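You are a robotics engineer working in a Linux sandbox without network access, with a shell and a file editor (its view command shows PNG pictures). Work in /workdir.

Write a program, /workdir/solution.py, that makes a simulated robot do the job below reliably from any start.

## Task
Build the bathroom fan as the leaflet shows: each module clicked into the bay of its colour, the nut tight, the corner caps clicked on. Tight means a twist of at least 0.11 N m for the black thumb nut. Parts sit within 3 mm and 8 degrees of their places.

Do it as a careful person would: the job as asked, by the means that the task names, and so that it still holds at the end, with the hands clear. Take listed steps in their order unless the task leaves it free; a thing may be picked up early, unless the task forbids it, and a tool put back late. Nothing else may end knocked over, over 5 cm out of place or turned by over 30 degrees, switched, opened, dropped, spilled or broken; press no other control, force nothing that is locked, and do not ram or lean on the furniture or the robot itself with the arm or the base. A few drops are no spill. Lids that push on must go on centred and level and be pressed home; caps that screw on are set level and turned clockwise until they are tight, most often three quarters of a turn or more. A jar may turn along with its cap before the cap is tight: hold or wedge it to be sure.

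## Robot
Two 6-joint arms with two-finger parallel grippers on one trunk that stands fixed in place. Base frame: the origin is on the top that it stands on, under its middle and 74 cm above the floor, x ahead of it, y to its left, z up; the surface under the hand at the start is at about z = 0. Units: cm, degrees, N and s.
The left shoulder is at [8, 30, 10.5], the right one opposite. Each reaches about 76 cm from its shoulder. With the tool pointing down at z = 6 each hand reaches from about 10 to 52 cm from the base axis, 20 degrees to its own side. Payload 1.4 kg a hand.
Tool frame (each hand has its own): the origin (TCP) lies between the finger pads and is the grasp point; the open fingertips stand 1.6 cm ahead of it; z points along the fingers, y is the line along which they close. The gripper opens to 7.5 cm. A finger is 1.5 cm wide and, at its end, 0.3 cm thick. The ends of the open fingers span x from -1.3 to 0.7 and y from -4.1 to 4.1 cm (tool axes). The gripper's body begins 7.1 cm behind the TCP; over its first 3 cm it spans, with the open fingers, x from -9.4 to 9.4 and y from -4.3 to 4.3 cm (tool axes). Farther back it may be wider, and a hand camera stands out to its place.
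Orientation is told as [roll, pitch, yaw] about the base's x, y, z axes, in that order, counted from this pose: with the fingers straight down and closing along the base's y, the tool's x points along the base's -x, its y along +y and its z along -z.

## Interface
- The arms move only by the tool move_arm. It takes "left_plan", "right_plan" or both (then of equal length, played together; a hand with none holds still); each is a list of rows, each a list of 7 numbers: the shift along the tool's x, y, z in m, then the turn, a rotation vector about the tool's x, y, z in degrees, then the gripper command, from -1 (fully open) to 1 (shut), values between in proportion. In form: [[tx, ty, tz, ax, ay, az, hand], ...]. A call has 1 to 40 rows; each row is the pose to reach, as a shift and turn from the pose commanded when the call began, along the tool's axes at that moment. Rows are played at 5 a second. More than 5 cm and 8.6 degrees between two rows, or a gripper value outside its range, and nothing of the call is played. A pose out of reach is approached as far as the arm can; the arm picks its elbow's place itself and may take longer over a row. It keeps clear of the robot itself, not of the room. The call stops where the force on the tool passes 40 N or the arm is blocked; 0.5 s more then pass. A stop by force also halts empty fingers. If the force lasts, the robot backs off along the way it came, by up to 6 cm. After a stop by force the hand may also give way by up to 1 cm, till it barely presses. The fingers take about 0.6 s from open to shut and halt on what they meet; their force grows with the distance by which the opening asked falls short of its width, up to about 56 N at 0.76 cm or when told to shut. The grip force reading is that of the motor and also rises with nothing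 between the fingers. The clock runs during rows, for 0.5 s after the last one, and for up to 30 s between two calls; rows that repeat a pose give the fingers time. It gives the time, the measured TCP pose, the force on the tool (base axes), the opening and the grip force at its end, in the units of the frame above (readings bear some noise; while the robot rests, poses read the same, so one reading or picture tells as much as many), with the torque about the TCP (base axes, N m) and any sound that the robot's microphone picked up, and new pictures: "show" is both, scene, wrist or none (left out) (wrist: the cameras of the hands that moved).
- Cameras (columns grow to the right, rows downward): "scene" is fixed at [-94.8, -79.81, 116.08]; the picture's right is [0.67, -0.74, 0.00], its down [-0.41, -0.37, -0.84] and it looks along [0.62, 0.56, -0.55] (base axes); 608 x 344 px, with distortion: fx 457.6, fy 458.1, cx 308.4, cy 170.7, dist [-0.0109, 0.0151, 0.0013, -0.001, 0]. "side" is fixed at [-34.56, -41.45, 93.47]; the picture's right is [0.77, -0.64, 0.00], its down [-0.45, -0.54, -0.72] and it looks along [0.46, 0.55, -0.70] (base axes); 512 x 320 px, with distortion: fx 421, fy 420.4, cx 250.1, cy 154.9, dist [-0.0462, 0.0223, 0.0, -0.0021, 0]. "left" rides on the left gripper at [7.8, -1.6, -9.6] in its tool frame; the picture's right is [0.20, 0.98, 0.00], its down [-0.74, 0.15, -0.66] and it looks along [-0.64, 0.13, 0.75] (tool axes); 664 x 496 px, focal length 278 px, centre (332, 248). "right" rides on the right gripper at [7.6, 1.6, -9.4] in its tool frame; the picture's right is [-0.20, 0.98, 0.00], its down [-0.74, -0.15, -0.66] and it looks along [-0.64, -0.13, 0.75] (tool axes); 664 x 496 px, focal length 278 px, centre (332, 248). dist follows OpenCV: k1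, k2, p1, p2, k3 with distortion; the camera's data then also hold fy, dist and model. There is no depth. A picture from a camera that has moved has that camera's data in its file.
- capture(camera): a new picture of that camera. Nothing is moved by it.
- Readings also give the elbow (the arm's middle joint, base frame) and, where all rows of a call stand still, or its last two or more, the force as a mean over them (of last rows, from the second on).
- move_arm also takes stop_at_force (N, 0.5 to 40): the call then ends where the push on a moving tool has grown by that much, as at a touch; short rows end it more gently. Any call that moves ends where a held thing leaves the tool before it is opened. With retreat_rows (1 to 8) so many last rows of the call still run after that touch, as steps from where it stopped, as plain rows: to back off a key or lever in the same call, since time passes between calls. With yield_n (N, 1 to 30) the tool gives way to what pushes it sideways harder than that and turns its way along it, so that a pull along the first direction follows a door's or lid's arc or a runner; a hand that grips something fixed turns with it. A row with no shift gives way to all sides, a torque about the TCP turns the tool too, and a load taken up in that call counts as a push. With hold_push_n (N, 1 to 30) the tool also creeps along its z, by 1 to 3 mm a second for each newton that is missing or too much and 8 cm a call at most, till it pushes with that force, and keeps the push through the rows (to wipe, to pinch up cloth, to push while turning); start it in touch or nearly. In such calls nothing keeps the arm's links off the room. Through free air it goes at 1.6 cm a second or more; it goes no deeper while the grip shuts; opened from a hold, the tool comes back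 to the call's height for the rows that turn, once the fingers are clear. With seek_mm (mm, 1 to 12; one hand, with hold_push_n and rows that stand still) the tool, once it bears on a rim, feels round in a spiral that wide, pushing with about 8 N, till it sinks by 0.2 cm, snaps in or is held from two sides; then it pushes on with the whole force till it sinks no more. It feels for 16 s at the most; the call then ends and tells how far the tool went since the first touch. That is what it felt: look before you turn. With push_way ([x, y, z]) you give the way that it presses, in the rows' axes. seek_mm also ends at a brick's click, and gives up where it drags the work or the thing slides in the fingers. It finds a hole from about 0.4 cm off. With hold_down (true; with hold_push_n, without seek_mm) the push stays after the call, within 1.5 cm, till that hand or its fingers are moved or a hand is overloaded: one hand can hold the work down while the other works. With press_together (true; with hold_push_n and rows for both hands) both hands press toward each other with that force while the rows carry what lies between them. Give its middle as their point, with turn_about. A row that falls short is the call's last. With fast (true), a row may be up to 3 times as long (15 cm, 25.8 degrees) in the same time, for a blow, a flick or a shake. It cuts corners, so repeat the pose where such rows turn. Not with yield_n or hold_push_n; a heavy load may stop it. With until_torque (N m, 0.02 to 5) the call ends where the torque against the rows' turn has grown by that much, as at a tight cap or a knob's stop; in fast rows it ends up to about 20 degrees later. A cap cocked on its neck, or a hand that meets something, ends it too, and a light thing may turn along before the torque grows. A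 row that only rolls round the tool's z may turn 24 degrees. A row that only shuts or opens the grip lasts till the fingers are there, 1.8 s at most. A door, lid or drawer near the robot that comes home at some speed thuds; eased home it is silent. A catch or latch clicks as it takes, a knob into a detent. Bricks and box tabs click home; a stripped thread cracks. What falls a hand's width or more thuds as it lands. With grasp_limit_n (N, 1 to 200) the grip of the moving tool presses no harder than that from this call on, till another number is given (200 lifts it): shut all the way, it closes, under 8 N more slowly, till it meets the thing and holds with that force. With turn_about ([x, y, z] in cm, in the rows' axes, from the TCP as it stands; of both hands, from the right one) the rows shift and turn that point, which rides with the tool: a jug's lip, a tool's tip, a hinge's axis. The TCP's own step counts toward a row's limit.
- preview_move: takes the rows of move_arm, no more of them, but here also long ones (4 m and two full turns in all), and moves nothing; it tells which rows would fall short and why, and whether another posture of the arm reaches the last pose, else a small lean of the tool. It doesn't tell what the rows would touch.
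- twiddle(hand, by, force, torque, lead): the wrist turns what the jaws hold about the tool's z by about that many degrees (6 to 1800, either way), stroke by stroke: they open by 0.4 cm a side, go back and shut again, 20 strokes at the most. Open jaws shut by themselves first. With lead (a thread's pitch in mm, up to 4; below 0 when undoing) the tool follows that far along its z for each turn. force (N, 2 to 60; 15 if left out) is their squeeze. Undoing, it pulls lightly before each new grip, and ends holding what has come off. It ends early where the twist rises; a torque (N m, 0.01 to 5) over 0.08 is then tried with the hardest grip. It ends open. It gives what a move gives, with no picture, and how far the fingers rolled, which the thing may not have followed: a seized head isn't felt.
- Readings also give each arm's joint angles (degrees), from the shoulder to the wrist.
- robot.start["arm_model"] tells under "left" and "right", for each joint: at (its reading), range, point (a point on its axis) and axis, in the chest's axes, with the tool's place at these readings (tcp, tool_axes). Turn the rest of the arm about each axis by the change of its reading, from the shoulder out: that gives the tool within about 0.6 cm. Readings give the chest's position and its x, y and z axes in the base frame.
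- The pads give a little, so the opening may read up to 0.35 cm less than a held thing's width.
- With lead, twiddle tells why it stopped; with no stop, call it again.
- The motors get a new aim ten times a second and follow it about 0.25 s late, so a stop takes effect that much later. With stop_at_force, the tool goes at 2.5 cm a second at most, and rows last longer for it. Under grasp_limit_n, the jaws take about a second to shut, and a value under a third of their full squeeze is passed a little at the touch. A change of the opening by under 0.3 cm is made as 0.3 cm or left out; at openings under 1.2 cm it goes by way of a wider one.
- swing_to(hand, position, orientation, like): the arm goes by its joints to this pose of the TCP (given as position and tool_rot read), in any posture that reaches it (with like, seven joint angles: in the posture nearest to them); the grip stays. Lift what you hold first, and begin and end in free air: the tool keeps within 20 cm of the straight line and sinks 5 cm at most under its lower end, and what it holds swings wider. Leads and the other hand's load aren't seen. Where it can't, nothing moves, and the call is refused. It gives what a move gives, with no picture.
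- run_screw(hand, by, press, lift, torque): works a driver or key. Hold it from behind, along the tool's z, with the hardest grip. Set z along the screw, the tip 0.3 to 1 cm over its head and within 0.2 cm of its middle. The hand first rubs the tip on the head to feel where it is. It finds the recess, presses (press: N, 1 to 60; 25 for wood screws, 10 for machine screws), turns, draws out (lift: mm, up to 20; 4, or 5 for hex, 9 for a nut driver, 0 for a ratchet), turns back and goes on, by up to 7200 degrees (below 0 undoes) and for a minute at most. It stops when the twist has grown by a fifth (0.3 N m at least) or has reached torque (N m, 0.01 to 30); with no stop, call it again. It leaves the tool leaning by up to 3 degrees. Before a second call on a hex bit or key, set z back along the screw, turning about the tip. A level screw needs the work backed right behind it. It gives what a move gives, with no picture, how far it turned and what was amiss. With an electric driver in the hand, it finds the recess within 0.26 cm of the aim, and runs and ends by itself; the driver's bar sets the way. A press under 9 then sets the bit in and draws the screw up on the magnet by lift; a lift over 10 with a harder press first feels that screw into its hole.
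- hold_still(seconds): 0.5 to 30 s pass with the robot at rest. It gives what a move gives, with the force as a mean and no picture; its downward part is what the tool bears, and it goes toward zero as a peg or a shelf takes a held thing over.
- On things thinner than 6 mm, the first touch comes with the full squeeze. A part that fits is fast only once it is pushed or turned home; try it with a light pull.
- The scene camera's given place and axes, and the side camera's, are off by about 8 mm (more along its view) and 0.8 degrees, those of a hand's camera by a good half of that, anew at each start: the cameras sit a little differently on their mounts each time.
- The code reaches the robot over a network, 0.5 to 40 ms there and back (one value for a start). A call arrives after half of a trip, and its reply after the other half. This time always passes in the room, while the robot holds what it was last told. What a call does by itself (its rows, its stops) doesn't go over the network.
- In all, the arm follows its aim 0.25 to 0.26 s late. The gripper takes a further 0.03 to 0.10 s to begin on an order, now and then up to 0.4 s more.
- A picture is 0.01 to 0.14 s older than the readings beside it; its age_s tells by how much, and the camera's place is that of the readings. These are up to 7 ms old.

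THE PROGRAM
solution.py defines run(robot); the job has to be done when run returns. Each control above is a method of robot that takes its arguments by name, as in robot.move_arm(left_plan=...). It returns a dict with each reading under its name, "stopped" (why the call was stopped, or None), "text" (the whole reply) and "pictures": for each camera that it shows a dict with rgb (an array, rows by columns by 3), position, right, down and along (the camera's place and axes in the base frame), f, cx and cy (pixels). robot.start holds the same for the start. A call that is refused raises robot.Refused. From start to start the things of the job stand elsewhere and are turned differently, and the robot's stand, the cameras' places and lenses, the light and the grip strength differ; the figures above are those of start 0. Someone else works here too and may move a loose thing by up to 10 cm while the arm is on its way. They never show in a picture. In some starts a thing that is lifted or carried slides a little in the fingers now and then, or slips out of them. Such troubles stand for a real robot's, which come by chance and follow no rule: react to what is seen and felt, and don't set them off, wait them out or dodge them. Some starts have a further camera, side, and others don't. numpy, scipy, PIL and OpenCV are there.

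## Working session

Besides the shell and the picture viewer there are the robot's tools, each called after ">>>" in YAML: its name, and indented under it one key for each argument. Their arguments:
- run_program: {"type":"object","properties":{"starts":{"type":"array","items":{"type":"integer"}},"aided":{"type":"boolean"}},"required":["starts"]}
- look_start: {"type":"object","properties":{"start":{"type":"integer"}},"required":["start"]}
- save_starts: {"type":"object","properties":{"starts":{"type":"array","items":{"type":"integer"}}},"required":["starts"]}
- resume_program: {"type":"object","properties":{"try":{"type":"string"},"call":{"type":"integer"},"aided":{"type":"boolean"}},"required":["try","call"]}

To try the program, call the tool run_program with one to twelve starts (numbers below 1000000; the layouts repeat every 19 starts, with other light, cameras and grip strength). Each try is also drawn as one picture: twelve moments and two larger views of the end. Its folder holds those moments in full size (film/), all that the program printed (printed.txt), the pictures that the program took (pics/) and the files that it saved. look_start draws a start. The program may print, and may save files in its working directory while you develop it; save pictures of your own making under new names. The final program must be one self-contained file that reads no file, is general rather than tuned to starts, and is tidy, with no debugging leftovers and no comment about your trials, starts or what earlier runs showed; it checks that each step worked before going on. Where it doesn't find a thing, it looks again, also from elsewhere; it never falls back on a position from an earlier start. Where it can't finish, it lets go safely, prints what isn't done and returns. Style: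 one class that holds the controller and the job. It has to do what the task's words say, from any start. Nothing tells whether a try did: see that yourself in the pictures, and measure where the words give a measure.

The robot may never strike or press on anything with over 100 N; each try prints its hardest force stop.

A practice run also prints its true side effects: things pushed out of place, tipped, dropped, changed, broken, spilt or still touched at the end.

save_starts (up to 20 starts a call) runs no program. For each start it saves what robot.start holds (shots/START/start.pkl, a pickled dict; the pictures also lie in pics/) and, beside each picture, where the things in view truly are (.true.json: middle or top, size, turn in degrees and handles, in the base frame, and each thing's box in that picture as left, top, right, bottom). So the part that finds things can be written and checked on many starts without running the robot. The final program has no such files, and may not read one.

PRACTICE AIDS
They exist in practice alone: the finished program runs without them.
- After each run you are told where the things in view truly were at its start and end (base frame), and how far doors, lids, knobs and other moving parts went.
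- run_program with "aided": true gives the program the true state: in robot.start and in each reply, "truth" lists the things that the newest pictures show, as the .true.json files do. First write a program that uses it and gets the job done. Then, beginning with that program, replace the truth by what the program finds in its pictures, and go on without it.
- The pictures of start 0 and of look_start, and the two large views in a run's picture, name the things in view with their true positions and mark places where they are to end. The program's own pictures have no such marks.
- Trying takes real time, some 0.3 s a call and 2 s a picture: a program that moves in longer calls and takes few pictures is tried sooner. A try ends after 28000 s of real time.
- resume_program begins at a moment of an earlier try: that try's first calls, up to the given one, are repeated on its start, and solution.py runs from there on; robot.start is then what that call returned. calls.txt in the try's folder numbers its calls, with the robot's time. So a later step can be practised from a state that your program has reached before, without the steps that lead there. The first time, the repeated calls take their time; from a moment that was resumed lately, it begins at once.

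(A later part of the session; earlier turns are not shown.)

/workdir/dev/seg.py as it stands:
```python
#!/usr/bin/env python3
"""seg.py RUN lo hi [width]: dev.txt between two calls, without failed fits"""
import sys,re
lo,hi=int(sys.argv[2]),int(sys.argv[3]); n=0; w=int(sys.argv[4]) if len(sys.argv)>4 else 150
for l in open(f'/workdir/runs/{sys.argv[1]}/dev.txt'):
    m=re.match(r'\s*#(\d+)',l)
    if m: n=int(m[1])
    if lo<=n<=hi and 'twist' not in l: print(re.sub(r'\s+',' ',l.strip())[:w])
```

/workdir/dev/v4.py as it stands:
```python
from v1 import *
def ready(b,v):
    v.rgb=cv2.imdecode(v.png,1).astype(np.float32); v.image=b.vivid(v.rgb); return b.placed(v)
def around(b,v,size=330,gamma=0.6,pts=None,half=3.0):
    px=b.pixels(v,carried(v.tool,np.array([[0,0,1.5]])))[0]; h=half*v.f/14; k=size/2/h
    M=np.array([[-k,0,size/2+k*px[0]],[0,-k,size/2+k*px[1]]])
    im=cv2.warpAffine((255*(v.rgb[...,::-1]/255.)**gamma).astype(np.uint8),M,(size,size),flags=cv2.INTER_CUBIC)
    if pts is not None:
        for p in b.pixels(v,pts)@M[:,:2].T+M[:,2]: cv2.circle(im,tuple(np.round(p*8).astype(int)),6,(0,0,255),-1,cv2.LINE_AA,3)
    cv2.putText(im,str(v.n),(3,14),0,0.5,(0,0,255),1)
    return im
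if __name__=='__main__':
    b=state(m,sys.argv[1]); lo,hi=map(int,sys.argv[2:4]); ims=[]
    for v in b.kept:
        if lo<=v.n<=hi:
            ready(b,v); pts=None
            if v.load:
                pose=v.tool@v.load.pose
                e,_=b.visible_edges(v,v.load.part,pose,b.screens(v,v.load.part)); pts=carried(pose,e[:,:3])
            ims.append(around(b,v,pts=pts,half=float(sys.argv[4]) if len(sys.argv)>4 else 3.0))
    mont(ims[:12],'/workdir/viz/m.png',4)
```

```bash
cd /workdir && cat src/a_init.py && cat src/b_arm.py
```

```text
    def __init__(self, robot):
        self.robot = robot
        self.estimate = np.zeros(3 + 2 * len(ARM_DOUBT))
        self.covariance = np.diag(np.r_[[1e3] * 3, ARM_DOUBT ** 2, ARM_DOUBT ** 2])
        self.sightings, self.surveys, self.leads, self.clicked = [], [], [], False
        self.housing = Record(kind="housing", pose=None, fitted=False, seat=np.eye(4))
        self.parts = [Record(kind=kind, pose=None, fitted=False, moves=0, tried=[], seat=shift(*place, KINDS[kind].seat))
                      for kind, place in STEPS]
        self.arms = [self.describe_arm(name, number) for number, name in enumerate(("left", "right"))]
        self.table = np.zeros(CHART.shape[:2], bool)
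        self.curiosity = np.max([np.linalg.norm(CHART - arm.base[:2, 3], axis=2) < 62 for arm in self.arms], 0) * 1.0
        self.margins, self.worker = None, self.arms[0]
    # ------------------------------------------------------------------ the arms' geometry

    def describe_arm(self, name, number):
        start = self.robot.start
        model, chest = start["arm_model"][name], np.array(start["chest position"])
        side = 1 if name == "left" else -1
        signs = np.array([-side, 1, 1, 1, side, side])
        limits = (np.delete(model["range"], 2, 0) - np.array([0, 0, 0, 0, 90, 0])[:, None]) * signs[:, None]
        arm = Record(name=name, side=side, limits=np.sort(limits, 1), grip=-1.0, load=None,
                     base=shift(*(chest + [*model["point"][0][:2], 0]).round(1)), trim=np.zeros(6),
                     unknowns=slice(3 + number * len(ARM_DOUBT), 3 + (number + 1) * len(ARM_DOUBT)),
                     fingers=[], table_tint=None, known=False)
        picture = start["pictures"][name]
        arm.mount = np.linalg.inv(self.read_pose(arm, start)) @ self.stated_camera(picture)
        self.take_readings(arm, start)
        arm.command = arm.home = arm.parked = arm.posture
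        arm.lookouts = self.lookouts(arm)
        return arm

    @staticmethod
    def stated_camera(picture):
        pose = shift(*picture["position"])
        axes = np.transpose([picture["right"], picture["down"], picture["along"]])
        pose[:3, :3] = Rotation.from_matrix(axes).as_matrix()
        return pose

    @staticmethod
    def read_pose(arm, reply):
        roll, pitch, yaw = reply[arm.name + "_tool_rot"]
        return (shift(*reply[arm.name + "_position"]) @ turn("z", yaw) @ turn("y", pitch) @ turn("x", roll)
                @ FINGERS_DOWN)

    def take_readings(self, arm, reply):
        arm.posture = self.joints_for(np.linalg.inv(arm.base) @ self.read_pose(arm, reply))
        arm.width = reply[arm.name + "_width"]
        for sound in re.findall("snap|click|pop", reply["text"].partition("heard:")[2]):
            self.clicked = sound != "pop"

    @staticmethod
    def chain(base, angles):
        """The frames of the six joints and of the tool."""
        a = np.moveaxis(angles, -1, 0)
        frames = [base @ turn("z", a[0])]
        for step in (shift(x=2.0) @ turn("y", a[1]), shift(z=UPPER_ARM) @ turn("y", a[2]),
                     shift(FOREARM[0], 0, FOREARM[1]) @ turn("y", a[3] - 180),
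                     shift(z=-WRIST) @ turn("x", a[4]), turn("z", a[5]), FINGERS_DOWN @ shift(*TOOL)):
            frames.append(frames[-1] @ step)
        return frames

    @staticmethod
    def joints_for(pose):
        """The joint angles for tool poses told from the arm's base; NaN beyond its reach."""
        wrist = pose[..., :3, 3] - pose[..., :3, :3] @ TOOL
        bearing = np.degrees(np.arctan2(wrist[..., 1], wrist[..., 0]))
        rest = turn("z", -bearing) @ pose @ FINGERS_DOWN
        pitch = np.arctan2(rest[..., 0, 2], rest[..., 2, 2])
        out = np.hypot(wrist[..., 0], wrist[..., 1]) - 2.0 + WRIST * np.sin(pitch)
        up = wrist[..., 2] + WRIST * np.cos(pitch)
        forearm = np.hypot(*FOREARM)
        cosine = (out ** 2 + up ** 2 - UPPER_ARM ** 2 - forearm ** 2) / (2 * UPPER_ARM * forearm)
        bend = np.arccos(np.where(np.abs(cosine) < 1, cosine, np.nan))
        shoulder = np.arctan2(out, up) - np.arctan2(forearm * np.sin(bend), UPPER_ARM + forearm * cosine)
        elbow = bend + np.arctan2(-FOREARM[0], FOREARM[1])
        others = [shoulder, elbow, pitch + np.pi - shoulder - elbow, np.arcsin(np.clip(-rest[..., 1, 2], -1, 1)),
                  np.arctan2(rest[..., 1, 0], rest[..., 1, 1])]
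        return np.stack([bearing, *np.degrees(others)], -1)

    @staticmethod
    def levers(posture):
        """How far the weight hangs out from shoulder, elbow and wrist, counted from a middling posture."""
        shoulder, elbow, wrist = np.moveaxis(np.radians(np.cumsum(posture[..., 1:4], -1)), -1, 0)
        hand, forearm = np.sin(wrist), np.sin(elbow - 0.24) - 1
        return np.stack([np.sin(shoulder) + 0.7 * forearm + 0.2 * hand, forearm + 0.3 * hand, hand], -1)

    def true_base(self, arm):
        return twisted(arm.base, np.r_[self.estimate[arm.unknowns][:5], 0])

    def joint_errors(self, arm, posture):
        known = self.estimate[arm.unknowns]
        errors = np.zeros_like(posture) + known[5:11]
        errors[..., 1:4] += known[11:14] * self.levers(posture)
        return errors

    def frames(self, arm, posture):
        """Where the joints and the tool truly are at these readings."""
        return self.chain(self.true_base(arm), posture + self.joint_errors(arm, posture))

    def tool(self, arm, posture=None):
        return self.frames(arm, arm.posture if posture is None else posture)[-1]

    def true_mount(self, arm):
        return twisted(arm.mount, self.estimate[arm.unknowns][14:])

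    def posture_for(self, arm, pose):
        angles = self.joints_for(np.linalg.inv(self.true_base(arm)) @ pose)
        return angles - self.joint_errors(arm, angles - self.joint_errors(arm, angles))

    @staticmethod
    def leeway(arm, posture):
        """The least angle by which a joint stays off its end."""
        spare = np.minimum(posture - arm.limits[:, 0], arm.limits[:, 1] - posture).min(-1)
        return np.nan_to_num(spare, nan=-90.0)

    def jacobian(self, arm, posture, point):
        frames = self.frames(arm, posture)[:6]
        axes = [frame[:3, k] for frame, k in zip(frames, (2, 1, 1, 1, 0, 2))]
        return hinge_twists(axes, np.array([frame[:3, 3] for frame in frames]), point)

    def bearing(self, arm, point):
        return np.degrees(np.arctan2(point[1] - arm.base[1, 3], point[0] - arm.base[0, 3]))

    def other(self, arm):
        return self.arms[self.arms[0] is arm]

    # ------------------------------------------------------------------ moving

    def play(self, arm, postures, look=False):
        """Sends the arm through the postures, one a row, and gives the last reply."""
        postures = np.array(postures)
        while len(postures):
            rows = np.linalg.inv(self.chain(arm.base, arm.command)[-1]) @ self.chain(arm.base, postures[:40])[-1]
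            spins = Rotation.from_matrix(rows[:, :3, :3]).as_rotvec(degrees=True)
            count = max(1, int(np.cumprod(np.linalg.norm(spins, axis=1) < 100).sum()))
            plan = np.c_[rows[:, :3, 3] / 100, spins, np.full(len(rows), arm.grip)][:count]
            last = count == len(postures)
            reply = self.robot.move_arm(**{arm.name + "_plan": plan.tolist()},
                                        show="wrist" if look and last else "none")
            self.take_readings(arm, reply)
            arm.command, postures = postures[count - 1], postures[count:]
            if reply["stopped"] or "out of reach" in reply["text"]:
                self.realign(arm, reply)
                break
        reply["halted"] = bool(reply["stopped"]) or "out of reach" in reply["text"]
        return reply

    def realign(self, arm, reply):
        """Makes the commanded pose known again, as the pose that the arm is in."""
        arm.command = arm.posture
        if "commanded pose is now the measured" not in reply["text"]:
            try:
                self.take_readings(arm, self.robot.swing_to(
                    hand=arm.name, position=reply[arm.name + "_position"],
                    orientation=reply[arm.name + "_tool_rot"], like=reply[arm.name + "_joint angles"]))
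            except self.robot.Refused:
                pass

    def in_rows(self, arm, path, stride=4.0):
        """The path through these postures cut into rows of at most that stride (one, or one for each leg)."""
        path = np.array(path)
        poses = self.chain(arm.base, path)[-1]
        far = np.linalg.norm(np.diff(poses[:, :3, 3], axis=0), axis=1)
        spin = np.degrees(Rotation.from_matrix(poses[1:, :3, :3] @ np.swapaxes(poses[:-1, :3, :3], 1, 2)).magnitude())
        swing = np.abs(np.diff(path, axis=0)).max(1)
        time = np.r_[0, np.cumsum(np.max([far, spin * 0.58, swing * 0.45], 0) / stride + 1e-6)]
        marks = np.linspace(0, time[-1], int(np.ceil(time[-1])) + 1)[1:]
        return list(np.stack([np.interp(marks, time, joint) for joint in path.T], 1))

    def straight(self, arm, start, end):
        """Postures along the straight line between two postures' tool poses."""
        first = self.tool(arm, start)
        twist = twist_between(first, self.tool(arm, end))
        path = self.posture_for(arm, np.array([twisted(first, twist * k) for k in np.linspace(0, 1, 9)]))
        path = np.where(np.isnan(path), np.linspace(start, end, 9), path)
        return self.within_limits(arm, path)

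    @staticmethod
    def within_limits(arm, postures):
        return np.clip(postures, arm.limits[:, 0] + 2.2, arm.limits[:, 1] - 2.2)

    def quiver(self, arm, posture, point):
        """A small rocking about a point that stirs every joint, and so frees it of its friction."""
        jacobian = self.jacobian(arm, posture, point)
        options = np.array([(1, *signs) for signs in itertools.product((1, -1), repeat=5)]) * [.8, 1, 1, 1, 1, 1]
        best = options[np.argmin(np.linalg.norm(options @ jacobian[:3].T, axis=1))]
        return best - np.linalg.pinv(jacobian[:3]) @ jacobian[:3] @ best

    def glide(self, arm, pose, stride=1.5, rocks=0, look=False):
        """Takes the tool straight to a pose; with rocks, it dies down there so that friction leaves no error."""
        goal = self.posture_for(arm, pose)
        if self.leeway(arm, goal) < -3:
            raise self.Setback("a pose is out of reach")
        goal = self.within_limits(arm, goal + arm.trim)
        rows = self.in_rows(arm, [arm.command, *self.straight(arm, arm.command, goal)], stride)
        quiver = self.quiver(arm, goal, pose[:3, 3] + pose[:3, 2])
        rows += [goal + quiver * 1.4 * (1 - k / rocks) * (-1) ** k for k in range(rocks)] + [goal]
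        reply = self.play(arm, self.within_limits(arm, np.array(rows)), look)
        if rocks and not reply["halted"]:
            lag = goal - arm.posture
            if np.abs(lag).max() < 1.2:
                arm.trim += 0.5 * (lag - arm.trim)
        return reply

    def set_opening(self, arm, width):
        arm.grip = float(np.clip(1 - 2 * width / FULL_OPENING, -1, 1))
        return self.play(arm, [arm.command] * 2)

    # ------------------------------------------------------------------ keeping clear

    def obstacles(self, without=()):
        """Rows of (x, y, heading, half x, half y, radius, top) for all that is known to stand on the table."""
        rows = MAST + [(*self.true_base(arm)[:2, 3], 0, *size) for arm in self.arms for size in ((3.6, 10, 0, 0.3), (0, 0, 3.8, 5))]
        for thing in self.parts + [self.housing]:
            if thing.pose is not None and not any(thing is other for other in without):
                for x, y, *size, top in BLOCKS[thing.kind]:
                    centre = thing.pose @ [x, y, top, 1]
                    rows.append((*centre[:2], heading(thing.pose), *size, centre[2]))
        return np.array(rows)

    @staticmethod
    def block_distance(blocks, points):
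        x, y, angle, half_x, half_y, radius, top = blocks.T.astype(np.float32)
        points = points.astype(np.float32)
        dx, dy = points[..., :1] - x, points[..., 1:2] - y
        cos, sin = np.cos(np.radians(angle)), np.sin(np.radians(angle))
        u, v = np.abs(dx * cos + dy * sin) - half_x, np.abs(dy * cos - dx * sin) - half_y
        beside = np.hypot(np.maximum(u, 0), np.maximum(v, 0)) + np.minimum(np.maximum(u, v), 0) - radius
        above = points[..., 2:] - top
        outside = np.hypot(np.maximum(beside, 0), np.maximum(above, 0))
        return (outside + np.minimum(np.maximum(beside, above), 0)).min(-1)

    @staticmethod
    def balls_on(frames, balls):
        """Where balls are that ride on these frames."""
        return np.concatenate([carried(frames[int(ball[0])], ball[None, 1:4]) for ball in balls], -2)

    @staticmethod
    def ball_distance(centres, sizes, points):
        return (np.linalg.norm(points[..., None, :] - centres[..., None, :, :], axis=-1) - sizes).min(-1)

    @staticmethod
    def hand_balls(arm, width):
        """Balls that cover the fingers and then the rest of the hand; the camera's is the last."""
        finger = FINGER_BALLS + [0, width / 2, 0, 0]
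        return np.vstack([finger, finger * [1, -1, 1, 1], HAND_BALLS, np.r_[arm.mount[:3, 3] - 1.1 * arm.mount[:3, 2], CAMERA_SIZE]])

    def elbow_room(self, arm, postures, width):
        """For each posture, how far it is from where the robot would hold the arm back from itself."""
        partner, hand = self.other(arm), self.hand_balls(arm, width)
        frames, partner_frames = self.chain(arm.base, postures), self.chain(partner.base, partner.parked)
        centres = np.concatenate([carried(frames[-1], hand[:, :3]), self.balls_on(frames, LINK_BALLS[5:])], 1)
        sizes = np.r_[hand[:, 3] - np.r_[[0] * 2 * len(FINGER_BALLS), [0.4] * len(HAND_BALLS), 1.5], LINK_BALLS[5:, 4] - 0.2]
        standing = np.vstack(
            [FOOT_BALLS, np.c_[self.balls_on(partner_frames, ROOT_BALLS), ROOT_BALLS[:, 4]],
             np.c_[self.balls_on(partner_frames, LINK_BALLS[4:]), LINK_BALLS[4:, 4] + 2],
             np.c_[carried(partner_frames[-1], np.array([[-4.4, 0, -11], [-1, 0, -3.5], [7, 0, -10]])), [8.5, 8.5, 6.5]]]
            + [BASE_BALLS + np.r_[each.base[:3, 3], 0] for each in self.arms])
        room = self.ball_distance(standing[:, :3], standing[:, 3], centres) - sizes
        own = self.ball_distance(self.balls_on(frames, ROOT_BALLS), ROOT_BALLS[:, 4], centres) - sizes
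        return np.minimum(room.min(1), np.delete(own, len(hand), 1).min(1))

    @staticmethod
    def load_points(kind):
        """Points on the outside of a held part."""
        points = np.vstack([block_corners(block) for block in BLOCKS[kind]])
        if kind == "grille":
            return np.vstack([points, np.stack(grid(span(8, 1.2), span(8, 1.2), [0.0]), 1)])
        return points[::3] if len(points) > 8 else points

    def clearance(self, arm, postures, width, without=(), load=None):
        """For each posture, the room that the fingers have, the rest of the arm, and all of it with its load.

        "wary" is the room left if the unexplored parts of the table were sheer walls.
        """
        frames, on_tool = self.frames(arm, postures), self.hand_balls(arm, width)
        held = np.zeros((0, 3)) if load is None else carried(load.pose, self.load_points(load.part.kind))
        centres = np.concatenate([carried(frames[-1], np.vstack([held, on_tool[:, :3]])), self.balls_on(frames, LINK_BALLS)], 1)
        sizes = np.r_[np.zeros(len(held)), on_tool[:, 3], LINK_BALLS[:, 4]]
        sheer, sloped = self.unexplored_distance(centres)
        room = np.minimum(self.block_distance(self.obstacles(without), centres), sloped)
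        if self.housing.pose is not None:
            in_well = WELL - np.linalg.norm(centres[..., :2] - self.housing.pose[:2, 3], axis=-1)
            inside = (in_well > 0) & (centres[..., 2] < PLATE + 1)
            room[inside] = np.hypot(in_well, np.maximum(centres[..., 2] - PLATE, 0))[inside]
        body = len(held) + 2 * len(FINGER_BALLS)
        off_all, own = np.minimum(room, centres[..., 2]) - sizes, self.elbow_room(arm, postures, width)
        return Record(fingers=(room - sizes)[:, len(held):body].min(1), body=off_all[:, body:].min(1), own=own,
                      all=np.minimum(off_all.min(1), own + 0.3), wary=(sheer - sizes).min(1))

    def in_plane(self, arm, out, up, least_tilt):
        """Shoulder, elbow and wrist angles for a TCP so far out and up, the hand tilted forward as need be."""
        tilts = np.asarray(least_tilt)[..., None] + np.arange(0, 75, 3)
        postures = self.joints_for(shift(np.asarray(out)[..., None], 0, np.asarray(up)[..., None] - arm.base[2, 3])
                                   @ turn("y", -tilts) @ FINGERS_DOWN)
        postures[np.abs(postures[..., 0]) > 1] = np.nan
        first = np.argmax(self.leeway(arm, postures) > 5, -1)
        return np.take_along_axis(postures, first[..., None, None], -2)[..., 0, 1:4]

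    def raised(self, arm, posture, height, reach):
        """A posture like that one with the hand at least so high and at most so far out."""
        out, _, up = self.chain(shift(z=arm.base[2, 3]), posture * [0, 1, 1, 1, 0, 0])[-1][:3, 3]
        bends = self.in_plane(arm, min(out, reach), max(up, height), (180 - posture[1:4].sum()) / 2)
        result = np.r_[posture[0], bends, posture[4:]]
        return result if self.leeway(arm, result) > 0 else posture

    def route(self, arm, goal):
        """The clearest of the short ways to a posture, in fine steps, and the room at each step."""
        start, best = arm.command, None
        width = max(arm.width, FULL_OPENING * (1 - arm.grip) / 2)
        without = [arm.load.part] if arm.load else []
        ways = [[]]
        for reach, height in itertools.product((99, 36, 26, 19), (8, 12, 16, 21, 27, 34)):
            first, last = (self.raised(arm, end, height, reach) for end in (start, goal))
            if reach == 99:
                ways.append([first, last])
            else:
                ways.append([self.raised(arm, start, height, 99), first, last, self.raised(arm, goal, height, 99)])
        for vias in ways:
            corners = [start, *vias, goal]
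            path = np.vstack([np.linspace(a, b, 2 + int(np.abs(b - a).max() / 1.8))
                              for a, b in zip(corners, corners[1:])])
            room = self.clearance(arm, path, width, without, arm.load)
            gone = np.r_[0, np.cumsum(np.abs(np.diff(path, axis=0)).max(1))]
            cost = gone[-1]
            for have, weight in ((room.all, 500), (room.wary, 12)):
                wanted = np.minimum(2.0, np.minimum(have[0] + 0.12 * gone, have[-1] + 0.12 * (gone[-1] - gone)))
                cost += weight * np.max(wanted - have)
            safe = room.all.min() > min(0.5, room.all[0] - 0.25, room.all[-1] - 0.25)
            if safe and (best is None or cost < best.cost):
                best = Record(cost=cost, path=path, room=room.all)
                if cost < gone[-1] + 20:
                    break
        return best

    def allowed(self, arm, postures):
        """Whether the robot's own check lets the arm through these postures."""
        postures = np.array(postures)[np.unique(np.linspace(0, len(postures) - 1, 40).round().astype(int))]
        rows = np.linalg.inv(self.chain(arm.base, arm.command)[-1]) @ self.chain(arm.base, postures)[-1]
        spins = Rotation.from_matrix(rows[:, :3, :3]).as_rotvec(degrees=True)
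        for last, spin in zip(spins, spins[1:]):
            if np.linalg.norm(spin - last) > 200:
                spin *= 1 - 360 / np.linalg.norm(spin)
        plan = np.c_[rows[:, :3, 3] / 100, spins, np.full(len(rows), arm.grip)]
        try:
            return "fall short" not in self.robot.preview_move(**{arm.name + "_plan": plan.tolist()})["text"]
        except self.robot.Refused:
            return True

    def travel(self, arm, goal, then=(), look=False):
        """Goes to a posture if a clear way leads there and on through the postures "then"; else gives None."""
        way = self.route(arm, goal)
        if way is None:
            return None
        rows = self.in_rows(arm, way.path, np.clip(0.6 + 0.8 * way.room[1:], 1.4, 4.0)) + [goal]
        if not self.allowed(arm, rows + list(then)):
            return None
        reply = self.play(arm, rows, look)
        if reply["halted"]:
            raise self.Setback("the arm was stopped on its way")
        return reply

    def tuck(self, arm):
        """Draws an arm up and in, and as far to its own side as the table is known to be clear."""
        postures = np.array([np.r_[arm.home[0] + arm.side * aside, self.in_plane(arm, out, 31.0, 0.0), 0, 0]
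                             for aside, out in ((90, 20.0), (60, 23.0), (45, 20.0), (30, 19.0), (15, 19.0), (0, 23.0))])
        clear = self.clearance(arm, postures, FULL_OPENING).wary > 2
        for posture in np.vstack([postures[clear], postures[-1:]]):
            if np.abs(posture - arm.command).max() < 1 or self.travel(arm, posture):
                break
        arm.parked = arm.command

    def engage(self, arm):
        """Makes room for an arm's work."""
        self.tuck(self.other(arm))
        self.worker = arm
```

```bash
cd /workdir && python3 dev/seg.py 034_start18 405 490 260 | tail -150; cat dev/sum.py; cat dev/aid.py
```

```text
#409 housing q0.89 n200 off -0.01 -0.08 -0.05 -0.2 0.2 -0.3
#427 blue q1.00 n47 off 0.32 -0.57 0.01 -0.0 -0.0 2.8
#425 ===== pick blue left cost 0.6 tilt 0 w 3.4 t=786 [16.63 -6.28] -> [26.65 18.48 7.4 ]
#430 blue q1.00 n47 off 0.16 -0.10 -0.03 -0.1 0.1 -0.4
#431 blue q1.00 n47 off -0.09 0.00 -0.05 -0.2 0.1 -0.2
#433 blue q1.00 n26 off -0.00 -0.02 -0.01 -0.3 0.3 0.0
#433 blue q1.00 n25 off 0.06 -0.07 -0.14 -0.4 0.3 0.0
#435 blue q0.97 n57 off -0.01 -0.00 -0.01 -0.0 0.1 0.1
#435 blue q0.97 n57 off -0.00 -0.01 -0.05 -0.4 1.4 0.2
#437 bear blue h0.15 F2 c0.0 -> Fz 4 at [ 0.08 -0.07 0.33] ('true h 0.5', 90.0, 1)
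#438 rim correction [ 0.08 -0.02 -0.12]
#439 blue q0.90 n53 off -0.01 0.00 -0.00 -0.0 0.1 -0.1
#439 blue q0.92 n54 off 0.01 0.01 -0.07 -0.2 1.5 -0.2
#439 housing q0.94 n196 off -0.02 -0.18 -0.07 -0.2 -0.1 -0.3
#440 blue q0.97 n57 off -0.00 0.00 -0.00 -0.0 0.2 0.0
#440 blue q0.97 n57 off 0.03 0.01 -0.08 -0.2 1.3 -0.1
#440 housing q0.92 n185 off 0.01 -0.17 -0.09 -0.1 -0.1 -0.3
#441 blue q0.93 n55 off -0.00 -0.00 -0.00 -0.0 0.1 0.1
#441 blue q0.95 n56 off 0.03 -0.01 -0.08 -0.6 1.1 0.0
#441 housing q0.93 n189 off -0.01 -0.20 -0.08 -0.1 -0.1 -0.4
#442 bear blue h0.15 F2 c0.0 -> Fz 4 at [0.01 0.06 0.17] ('true h 0.1', 90.0, 1)
#443 bear blue h0.00 F3 c0.0 -> Fz 6 at [0.02 0.07 0.13] ('true h 0.1', 90.0, 1)
#444 bear (press) F9 c0.0 Fz 10 [-0.06 0.02 0.04 0.07 0.11 -0. ]
#445 bear (press) F14 c0.0 Fz 14 [-0.06 0.05 -0. 0.05 0.13 -0.2 ]
#446 move_arm: heard: snap
#446 bear (press) F19 c0.0 Fz 17 [-0. 0.06 -0.12 0.15 0.23 -0.1 ]
#452 black q1.00 n52 off -0.20 0.03 -0.04 -0.1 -0.1 0.7
#449 ===== pick black left cost 1.8 tilt 0 w 4.5 t=836 [11.87 -2.06] -> [26.5 30.72 7.4 ]
#455 black q0.98 n51 off 0.02 -0.04 -0.05 -0.1 -0.1 0.4
#456 black q1.00 n52 off -0.02 0.00 -0.04 -0.1 -0.1 -0.3
#458 black q0.94 n32 off 0.01 -0.02 -0.01 -0.1 -0.3 0.4
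#458 black q0.93 n28 off 0.09 -0.15 -0.24 -0.0 -0.1 0.0
#460 black q1.00 n69 off 0.00 -0.01 0.00 0.0 0.0 0.0
#460 black q1.00 n65 off 0.02 -0.08 -0.12 0.2 -0.0 0.1
#462 bear black h0.15 F2 c0.0 -> Fz 4 at [-0.02 0.03 0.35] ('true h 0.5', -91.0, 0)
#463 rim correction [ 0.06 -0.01 -0.1 ]
#464 black q0.80 n55 off 0.00 0.01 -0.00 0.1 0.0 -0.0
#464 black q0.78 n54 off 0.02 -0.05 -0.13 1.3 -0.0 0.0
#464 housing q0.75 n107 off -0.05 -0.06 -0.05 -0.2 0.1 -0.5
#465 black q0.80 n55 off 0.00 0.00 -0.00 0.1 0.0 -0.0
#465 black q0.83 n59 off -0.03 0.39 0.21 7.2 -0.1 -0.0
#465 housing q0.68 n91 off -0.01 0.01 -0.03 -0.8 0.3 -0.3
#466 black q0.77 n53 off -0.00 0.00 -0.00 0.1 0.0 0.1
#466 black q0.88 n61 off -0.02 0.21 0.07 4.7 0.1 -0.0
#466 SLIDE black [ 0.21 -0.02 -0.07 0.07 4.71 -0.02]
#466 housing q0.68 n90 off -0.00 0.06 -0.05 -0.7 -0.0 -0.3
#467 black q0.74 n51 off -0.00 0.01 -0.00 0.1 0.0 0.0
#467 black q0.86 n61 off -0.01 0.17 0.13 1.7 -0.0 0.1
#467 SLIDE black [ 0.16 -0.01 -0.15 -0.03 1.74 -0.15]
#467 housing q0.55 n77 off -0.00 -0.00 -0.02 -1.0 0.3 -0.1
#468 black q0.65 n46 off -0.00 -0.01 0.01 -0.1 0.0 0.1
#468 black q0.73 n58 off -0.03 0.22 0.19 1.3 -0.0 0.0
#468 SLIDE black [ 0.2 -0.03 -0.22 -0.06 1.33 -0.01]
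#468 housing q0.57 n81 off 0.13 0.26 0.15 -0.1 0.1 -0.3
#469 bear black h0.15 F2 c0.0 -> Fz 8 at [0.14 0.06 0.76] ('true h 0.5', -91.0, 7)
#470 bear black h0.30 F3 c0.2 -> Fz 9 at [0.13 0.05 0.74] ('true h 0.5', -91.0, 7)
#471 bear black h0.30 F3 c0.5 -> Fz 8 at [0.18 0.03 0.75] ('true h 0.5', -91.0, 6)
#472 black q0.58 n46 off -0.00 -0.01 0.01 -0.1 0.0 0.2
#472 black q0.62 n44 off 0.01 -0.24 -0.07 -4.3 0.3 0.3
#472 housing q0.76 n120 off -0.04 -0.14 -0.04 -0.5 0.0 -0.4
#473 black q0.69 n50 off -0.00 -0.00 0.00 -0.1 0.0 0.2
#473 black q0.68 n48 off -0.01 -0.04 0.01 -1.6 0.1 0.2
#473 housing q0.71 n105 off -0.00 -0.12 -0.05 -0.5 0.0 -0.4
#474 bear black h0.15 F2 c0.0 -> Fz 10 at [-0. 0.07 0.85] ('true h 0.3', -91.0, 8)
#475 bear black h0.30 F3 c0.2 -> Fz 10 at [0.08 0.11 0.84] ('true h 0.3', -92.0, 7)
#476 bear black h0.30 F3 c0.5 -> Fz 9 at [0.34 0.11 0.82] ('true h 0.3', -91.0, 6)
#477 black q0.61 n44 off -0.00 -0.00 0.00 -0.1 0.0 0.1
#477 black q0.68 n48 off 0.01 -0.10 -0.03 -2.1 0.0 -0.0
#477 housing q0.75 n120 off -0.04 -0.14 -0.03 -0.4 -0.0 -0.4
#478 black q0.68 n49 off -0.00 -0.00 0.00 -0.1 0.0 0.1
#478 black q0.68 n48 off -0.00 -0.04 0.00 -1.4 0.1 0.1
#478 housing q0.50 n77 off 0.13 0.22 0.14 -0.3 -0.1 -0.3
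#479 black q0.66 n48 off -0.00 -0.00 0.00 -0.1 0.0 0.1
#479 black q0.78 n62 off -0.00 0.20 0.16 0.9 -0.3 -0.4
#479 SLIDE black [ 0.18 -0.01 -0.19 -0.21 0.92 0.41]
#479 housing q0.52 n75 off 0.14 0.23 0.15 -0.1 -0.0 -0.5
#480 black q0.54 n43 off -0.00 -0.01 0.01 -0.1 0.0 0.1
#480 black q0.67 n55 off -0.04 0.28 0.22 2.1 -0.0 -0.0
#480 housing q0.50 n73 off 0.18 0.27 0.14 -0.3 -0.1 -0.3
#481 black q0.57 n46 off -0.00 -0.01 0.01 -0.1 0.0 0.1
#481 black q0.57 n46 off -0.01 -0.11 -0.04 -1.9 0.2 0.3
#481 housing q0.61 n91 off 0.01 -0.09 -0.04 -1.0 0.4 -0.0
#482 bear black h0.15 F2 c0.0 -> Fz 10 at [0.2 0.11 1.01] ('true h 0.3', -91.0, 8)
#483 bear black h0.30 F3 c0.2 -> Fz 11 at [0.21 0.15 1.01] ('true h 0.3', -90.0, 8)
#484 REFUSED move_arm row 12 steps farther than a row can; nothing moved
Traceback (most recent call last):
File "solution.py", line 1974, in run
main(b, spy)
~~~~^^^^^^^^
File "solution.py", line 1984, in main
b.build()
~~~~~~~^^
File "solution.py", line 1826, in build
self.fit(part)
~~~~~~~~^^^^^^
File "solution.py", line 1797, in fit
self.put_in(way.arm, part)
~~~~~~~~~~~^^^^^^^^^^^^^^^
File "solution.py", line 1700, in put_in
if self.work_in(arm, target, shape.swivel * (1 + attempt / 2)) < 0.6 * rim or self.clicked:
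~~~~~~~~~~~~^^^^^^^^^^^^^^^^^^^^^^^^^^^^^^^^^^^^^^^^^^^^^^^
File "solution.py", line 1673, in work_in
height = self.bear(arm, target, rim - 0.2, 3.5, rocks=34, circle=circle, swivel=swivel * (0.5 + 2 * circle))
File "solution.py", line 1929, in bear
h = super().bear(arm, goal, height, force, **motion)
File "solution.py", line 1633, in bear
if self.push(arm, goal @ shift(z=height) @ np.linalg.inv(arm.load.pose), force, **motion)["halted"]:
~~~~~~~~~^^^^^^^^^^^^^^^^^^^^^^^^^^^^^^^^^^^^^^^^^^^^^^^^^^^^^^^^^^^^^^^^^^^^^^^^^^^^^
File "solution.py", line 1922, in push
self.last_push = super().push(arm, pose, force, rocks, **kw)
~~~~~~~~~~~~^^^^^^^^^^^^^^^^^^^^^^^^^^^^^^^
File "solution.py", line 1629, in push
return self.play(arm, self.within_limits(arm, np.array(rows + [goal])), look)
~~~~~~~~~^^^^^^^^^^^^^^^^^^^^^^^^^^^^^^^^^^^^^^^^^^^^^^^^^^^^^^^^^^^^^
File "solution.py", line 343, in play
reply = self.robot.move_arm(**{arm.name + "_plan": plan.tolist()},
show="wrist" if look and last else "none")
File "solution.py", line 1854, in call
reply = getattr(self.robot, name)(**kw)
~~~~~~~~~~~~^^
Refused: row 12 steps farther than a row can; nothing moved
#!/usr/bin/env python3
"""sum.py RUN: one line a part"""
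import sys,glob,re
for d in sorted(glob.glob(f'/workdir/runs/{sys.argv[1]}*')):
    L=open(d+'/dev.txt').read().splitlines()
    out=[]; cur='survey:%d'%sum(' survey ' in l for l in L)
    for l in L:
        m=re.match(r'#(\d+) ===== pick (\w+) (\w)\w+ cost (\S+) tilt (\S+)',l)
        if m: out.append(cur); cur=f'#{m[1]} {m[2][:3]}/{m[3]}{float(m[4]):.0f}t{m[5]}'+('DRAG' if 'DRAG' in l else 'ASIDE' if 'ASIDE' in l else '')+':'
        elif 'noway' in l: cur+='x'
        elif 'bear' in l:
            m=re.search(r'F(\d+) c(\S+)',l); cur+='o' if float(m[2])>0 else 'P' if int(m[1])>=8 else '.'
        elif 'SLIDE' in l: cur+='~'
        elif 'heard' in l or 'Setback' in l or 'STUCK' in l or 'DONE' in l or 'REFUSED' in l or 'Error' in l or 'move_arm:' in l:
            l=re.sub(r'\s+',' ',l.strip())
            cur+='!' if l.endswith('heard: snap') else ' ['+l.replace('move_arm: ','')[:int(sys.argv[2]) if len(sys.argv)>2 else 70]+'] '
    out.append(cur)
    print(d.split('/')[-1],' | '.join(out))
class Aided(FanBuilder):
    def view_of(self, arm, reply):
        view = super().view_of(arm, reply)
        view.n = self.robot.n
        view.truth = reply.get('truth')
        jpg = cv2.imencode('.png', view.rgb.astype(np.uint8))[1]
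        self.kept = getattr(self, 'kept', []) + [Record(**{**vars(view), 'image': None, 'rgb': None, 'png': jpg, 'load': view.load and Record(**vars(view.load)), 'survey': False})]
        return view

    def take_in(self, view):
        self.kept[-1].survey = True
        print('#%d survey %s' % (view.n, view.arm.name), view.posture.round(), 'cam', view.camera[:3, 3].round(), 'miss', [p.kind for p in self.parts if p.pose is None])
        super().take_in(view)

    def measure_fingers(self, view):
        fit = super().measure_fingers(view)
        if fit:
            print('#%d fingers q %.2f' % (view.n, fit.quality), view.arm.fingers[-1][0] if view.arm.fingers else None)
        return fit

    def match(self, view, thing, expected, doubt):
        fit = super().match(view, thing, expected, doubt)
        if fit:
            tw = twist_between(expected, fit.pose)
            print('#%d %s q%.2f n%d off %s %s' % (view.n, thing.kind, fit.quality, fit.count, ' '.join('%.2f' % x for x in tw[:3]), ' '.join('%.1f' % x for x in tw[3:])))
        else:
            print('#%d %s q0.00 not in view' % (view.n, thing.kind))
        return fit

    def place_part(self, part, fit):
        new = part.pose is None
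        super().place_part(part, fit)
        t = self.robot.true(part.kind)
        if new and t and self.robot.housing0:
            h = self.robot.housing0
            p = shift(*h['centre'][:2]) @ turn('z', h['yaw']) @ np.linalg.inv(self.housing.pose) @ part.pose
            t = min(t, key=lambda t: np.linalg.norm(p[:2, 3] - t['centre'][:2]))
            fold = 360 / KINDS[part.kind].folds
            print('   FOUND %s q%.2f err' % (part.kind, fit.quality), p[:2, 3] - t['centre'][:2], 'z %.2f' % p[2, 3], 'yaw err %.1f' % ((heading(p) - t['yaw'] + fold / 2) % fold - fold / 2) if fold > 40 else '')

    def push(self, arm, pose, force, rocks=6, **kw):
        kw['look'] = rocks > 0 and self.watch
        self.last_push = super().push(arm, pose, force, rocks, **kw)
        if force >= 9:
            print('#%d   bear (press) F%d c0.0 Fz %.0f' % (self.robot.n, force, self.last_push[arm.name + '_force'][2]), twist_between(pose, self.tool(arm)))
        return self.last_push
    watch = False

    def bear(self, arm, goal, height, force, **motion):
        h = super().bear(arm, goal, height, force, **motion)
        t = self.robot.true(arm.load.part.kind)
        t = min(t, key=lambda t: np.linalg.norm(goal[:3, 3] - t['centre'])) if t else None
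        here = twist_between(np.eye(4), np.linalg.solve(goal, self.tool(arm) @ arm.load.pose))
        print('#%d   bear %s h%.2f F%d c%.1f -> Fz %.0f at' % (self.robot.n, arm.load.part.kind, height, force, motion.get('circle', 0), self.last_push[arm.name + '_force'][2]), here[:3], t and ('true h %.1f' % (t['foot_top_z'][0] - KINDS[arm.load.part.kind].seat), t['yaw'], t['tilt']))
        return h

    def approach(self, part, way):
        line = '#%d ===== pick %s %s cost %.1f tilt %.0f w %.1f t=%.0f' % (self.robot.n, part.kind, way.arm.name, way.cost, 180 - slant(way.grasp), way.opening, self.robot.clock)
        line += ' %s -> %s' % (part.pose[:2, 3], 'DRAG %s' % way.step if way.step is not None else 'ASIDE' if way.goal is None else way.goal[:3, 3])
        try:
            ok = True
            ok = super().approach(part, way)
        finally:
            print(line if ok else line.replace('===== pick', 'noway'))
        return ok

    def watch_load(self, arm, reply, *a):
        old = arm.load.pose
        view = super().watch_load(arm, reply, *a)
        tw = twist_between(old, arm.load.pose)
        if not a and (np.abs(tw[:3]).max() > 0.1 or np.abs(tw[3:]).max() > 2):
            print('#%d SLIDE %s' % (view.n, arm.load.part.kind), tw)
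        return view

    def feel_rim(self, arm, target, rim):
        old = arm.load.pose
        super().feel_rim(arm, target, rim)
        print('#%d   rim correction' % self.robot.n, twist_between(old, arm.load.pose)[:3])

    def dump(self, name='state.pkl'):
        d = {k: v for k, v in vars(self).items() if k != 'robot'}
        d['surveys'] = [Record(**{**vars(s), 'table': np.uint8(s.table), 'clear': None}) for s in self.surveys]
        pickle.dump(d, open(name, 'wb'))

    def note(self, *a):
        print('#%d' % self.robot.n, *a)
```

```bash
cd /workdir/dev && cat pic.py && python3 pic.py 034_start18:458,460,464,466 1.0
```

```text
"""pic.py RUN:n,n RUN:n [scale] -> viz/m.png"""
from v4 import *
ims=[]; sc=0.7
for a in sys.argv[1:]:
    if ':' not in a: sc=float(a); continue
    run,ns=a.split(':'); ns=list(map(int,ns.split(',')))
    b=state(m,run)
    for v in b.kept:
        if v.n in ns:
            im=cv2.imdecode(v.png,1)[...,::-1].copy(); im=im[::-1,::-1].copy(); cv2.putText(im,str(v.n),(5,20),0,0.7,(0,0,255),2); ims.append(cv2.resize(im,None,fx=sc,fy=sc))
    del b
mont(ims[:9],'/workdir/viz/m.png',3)
```

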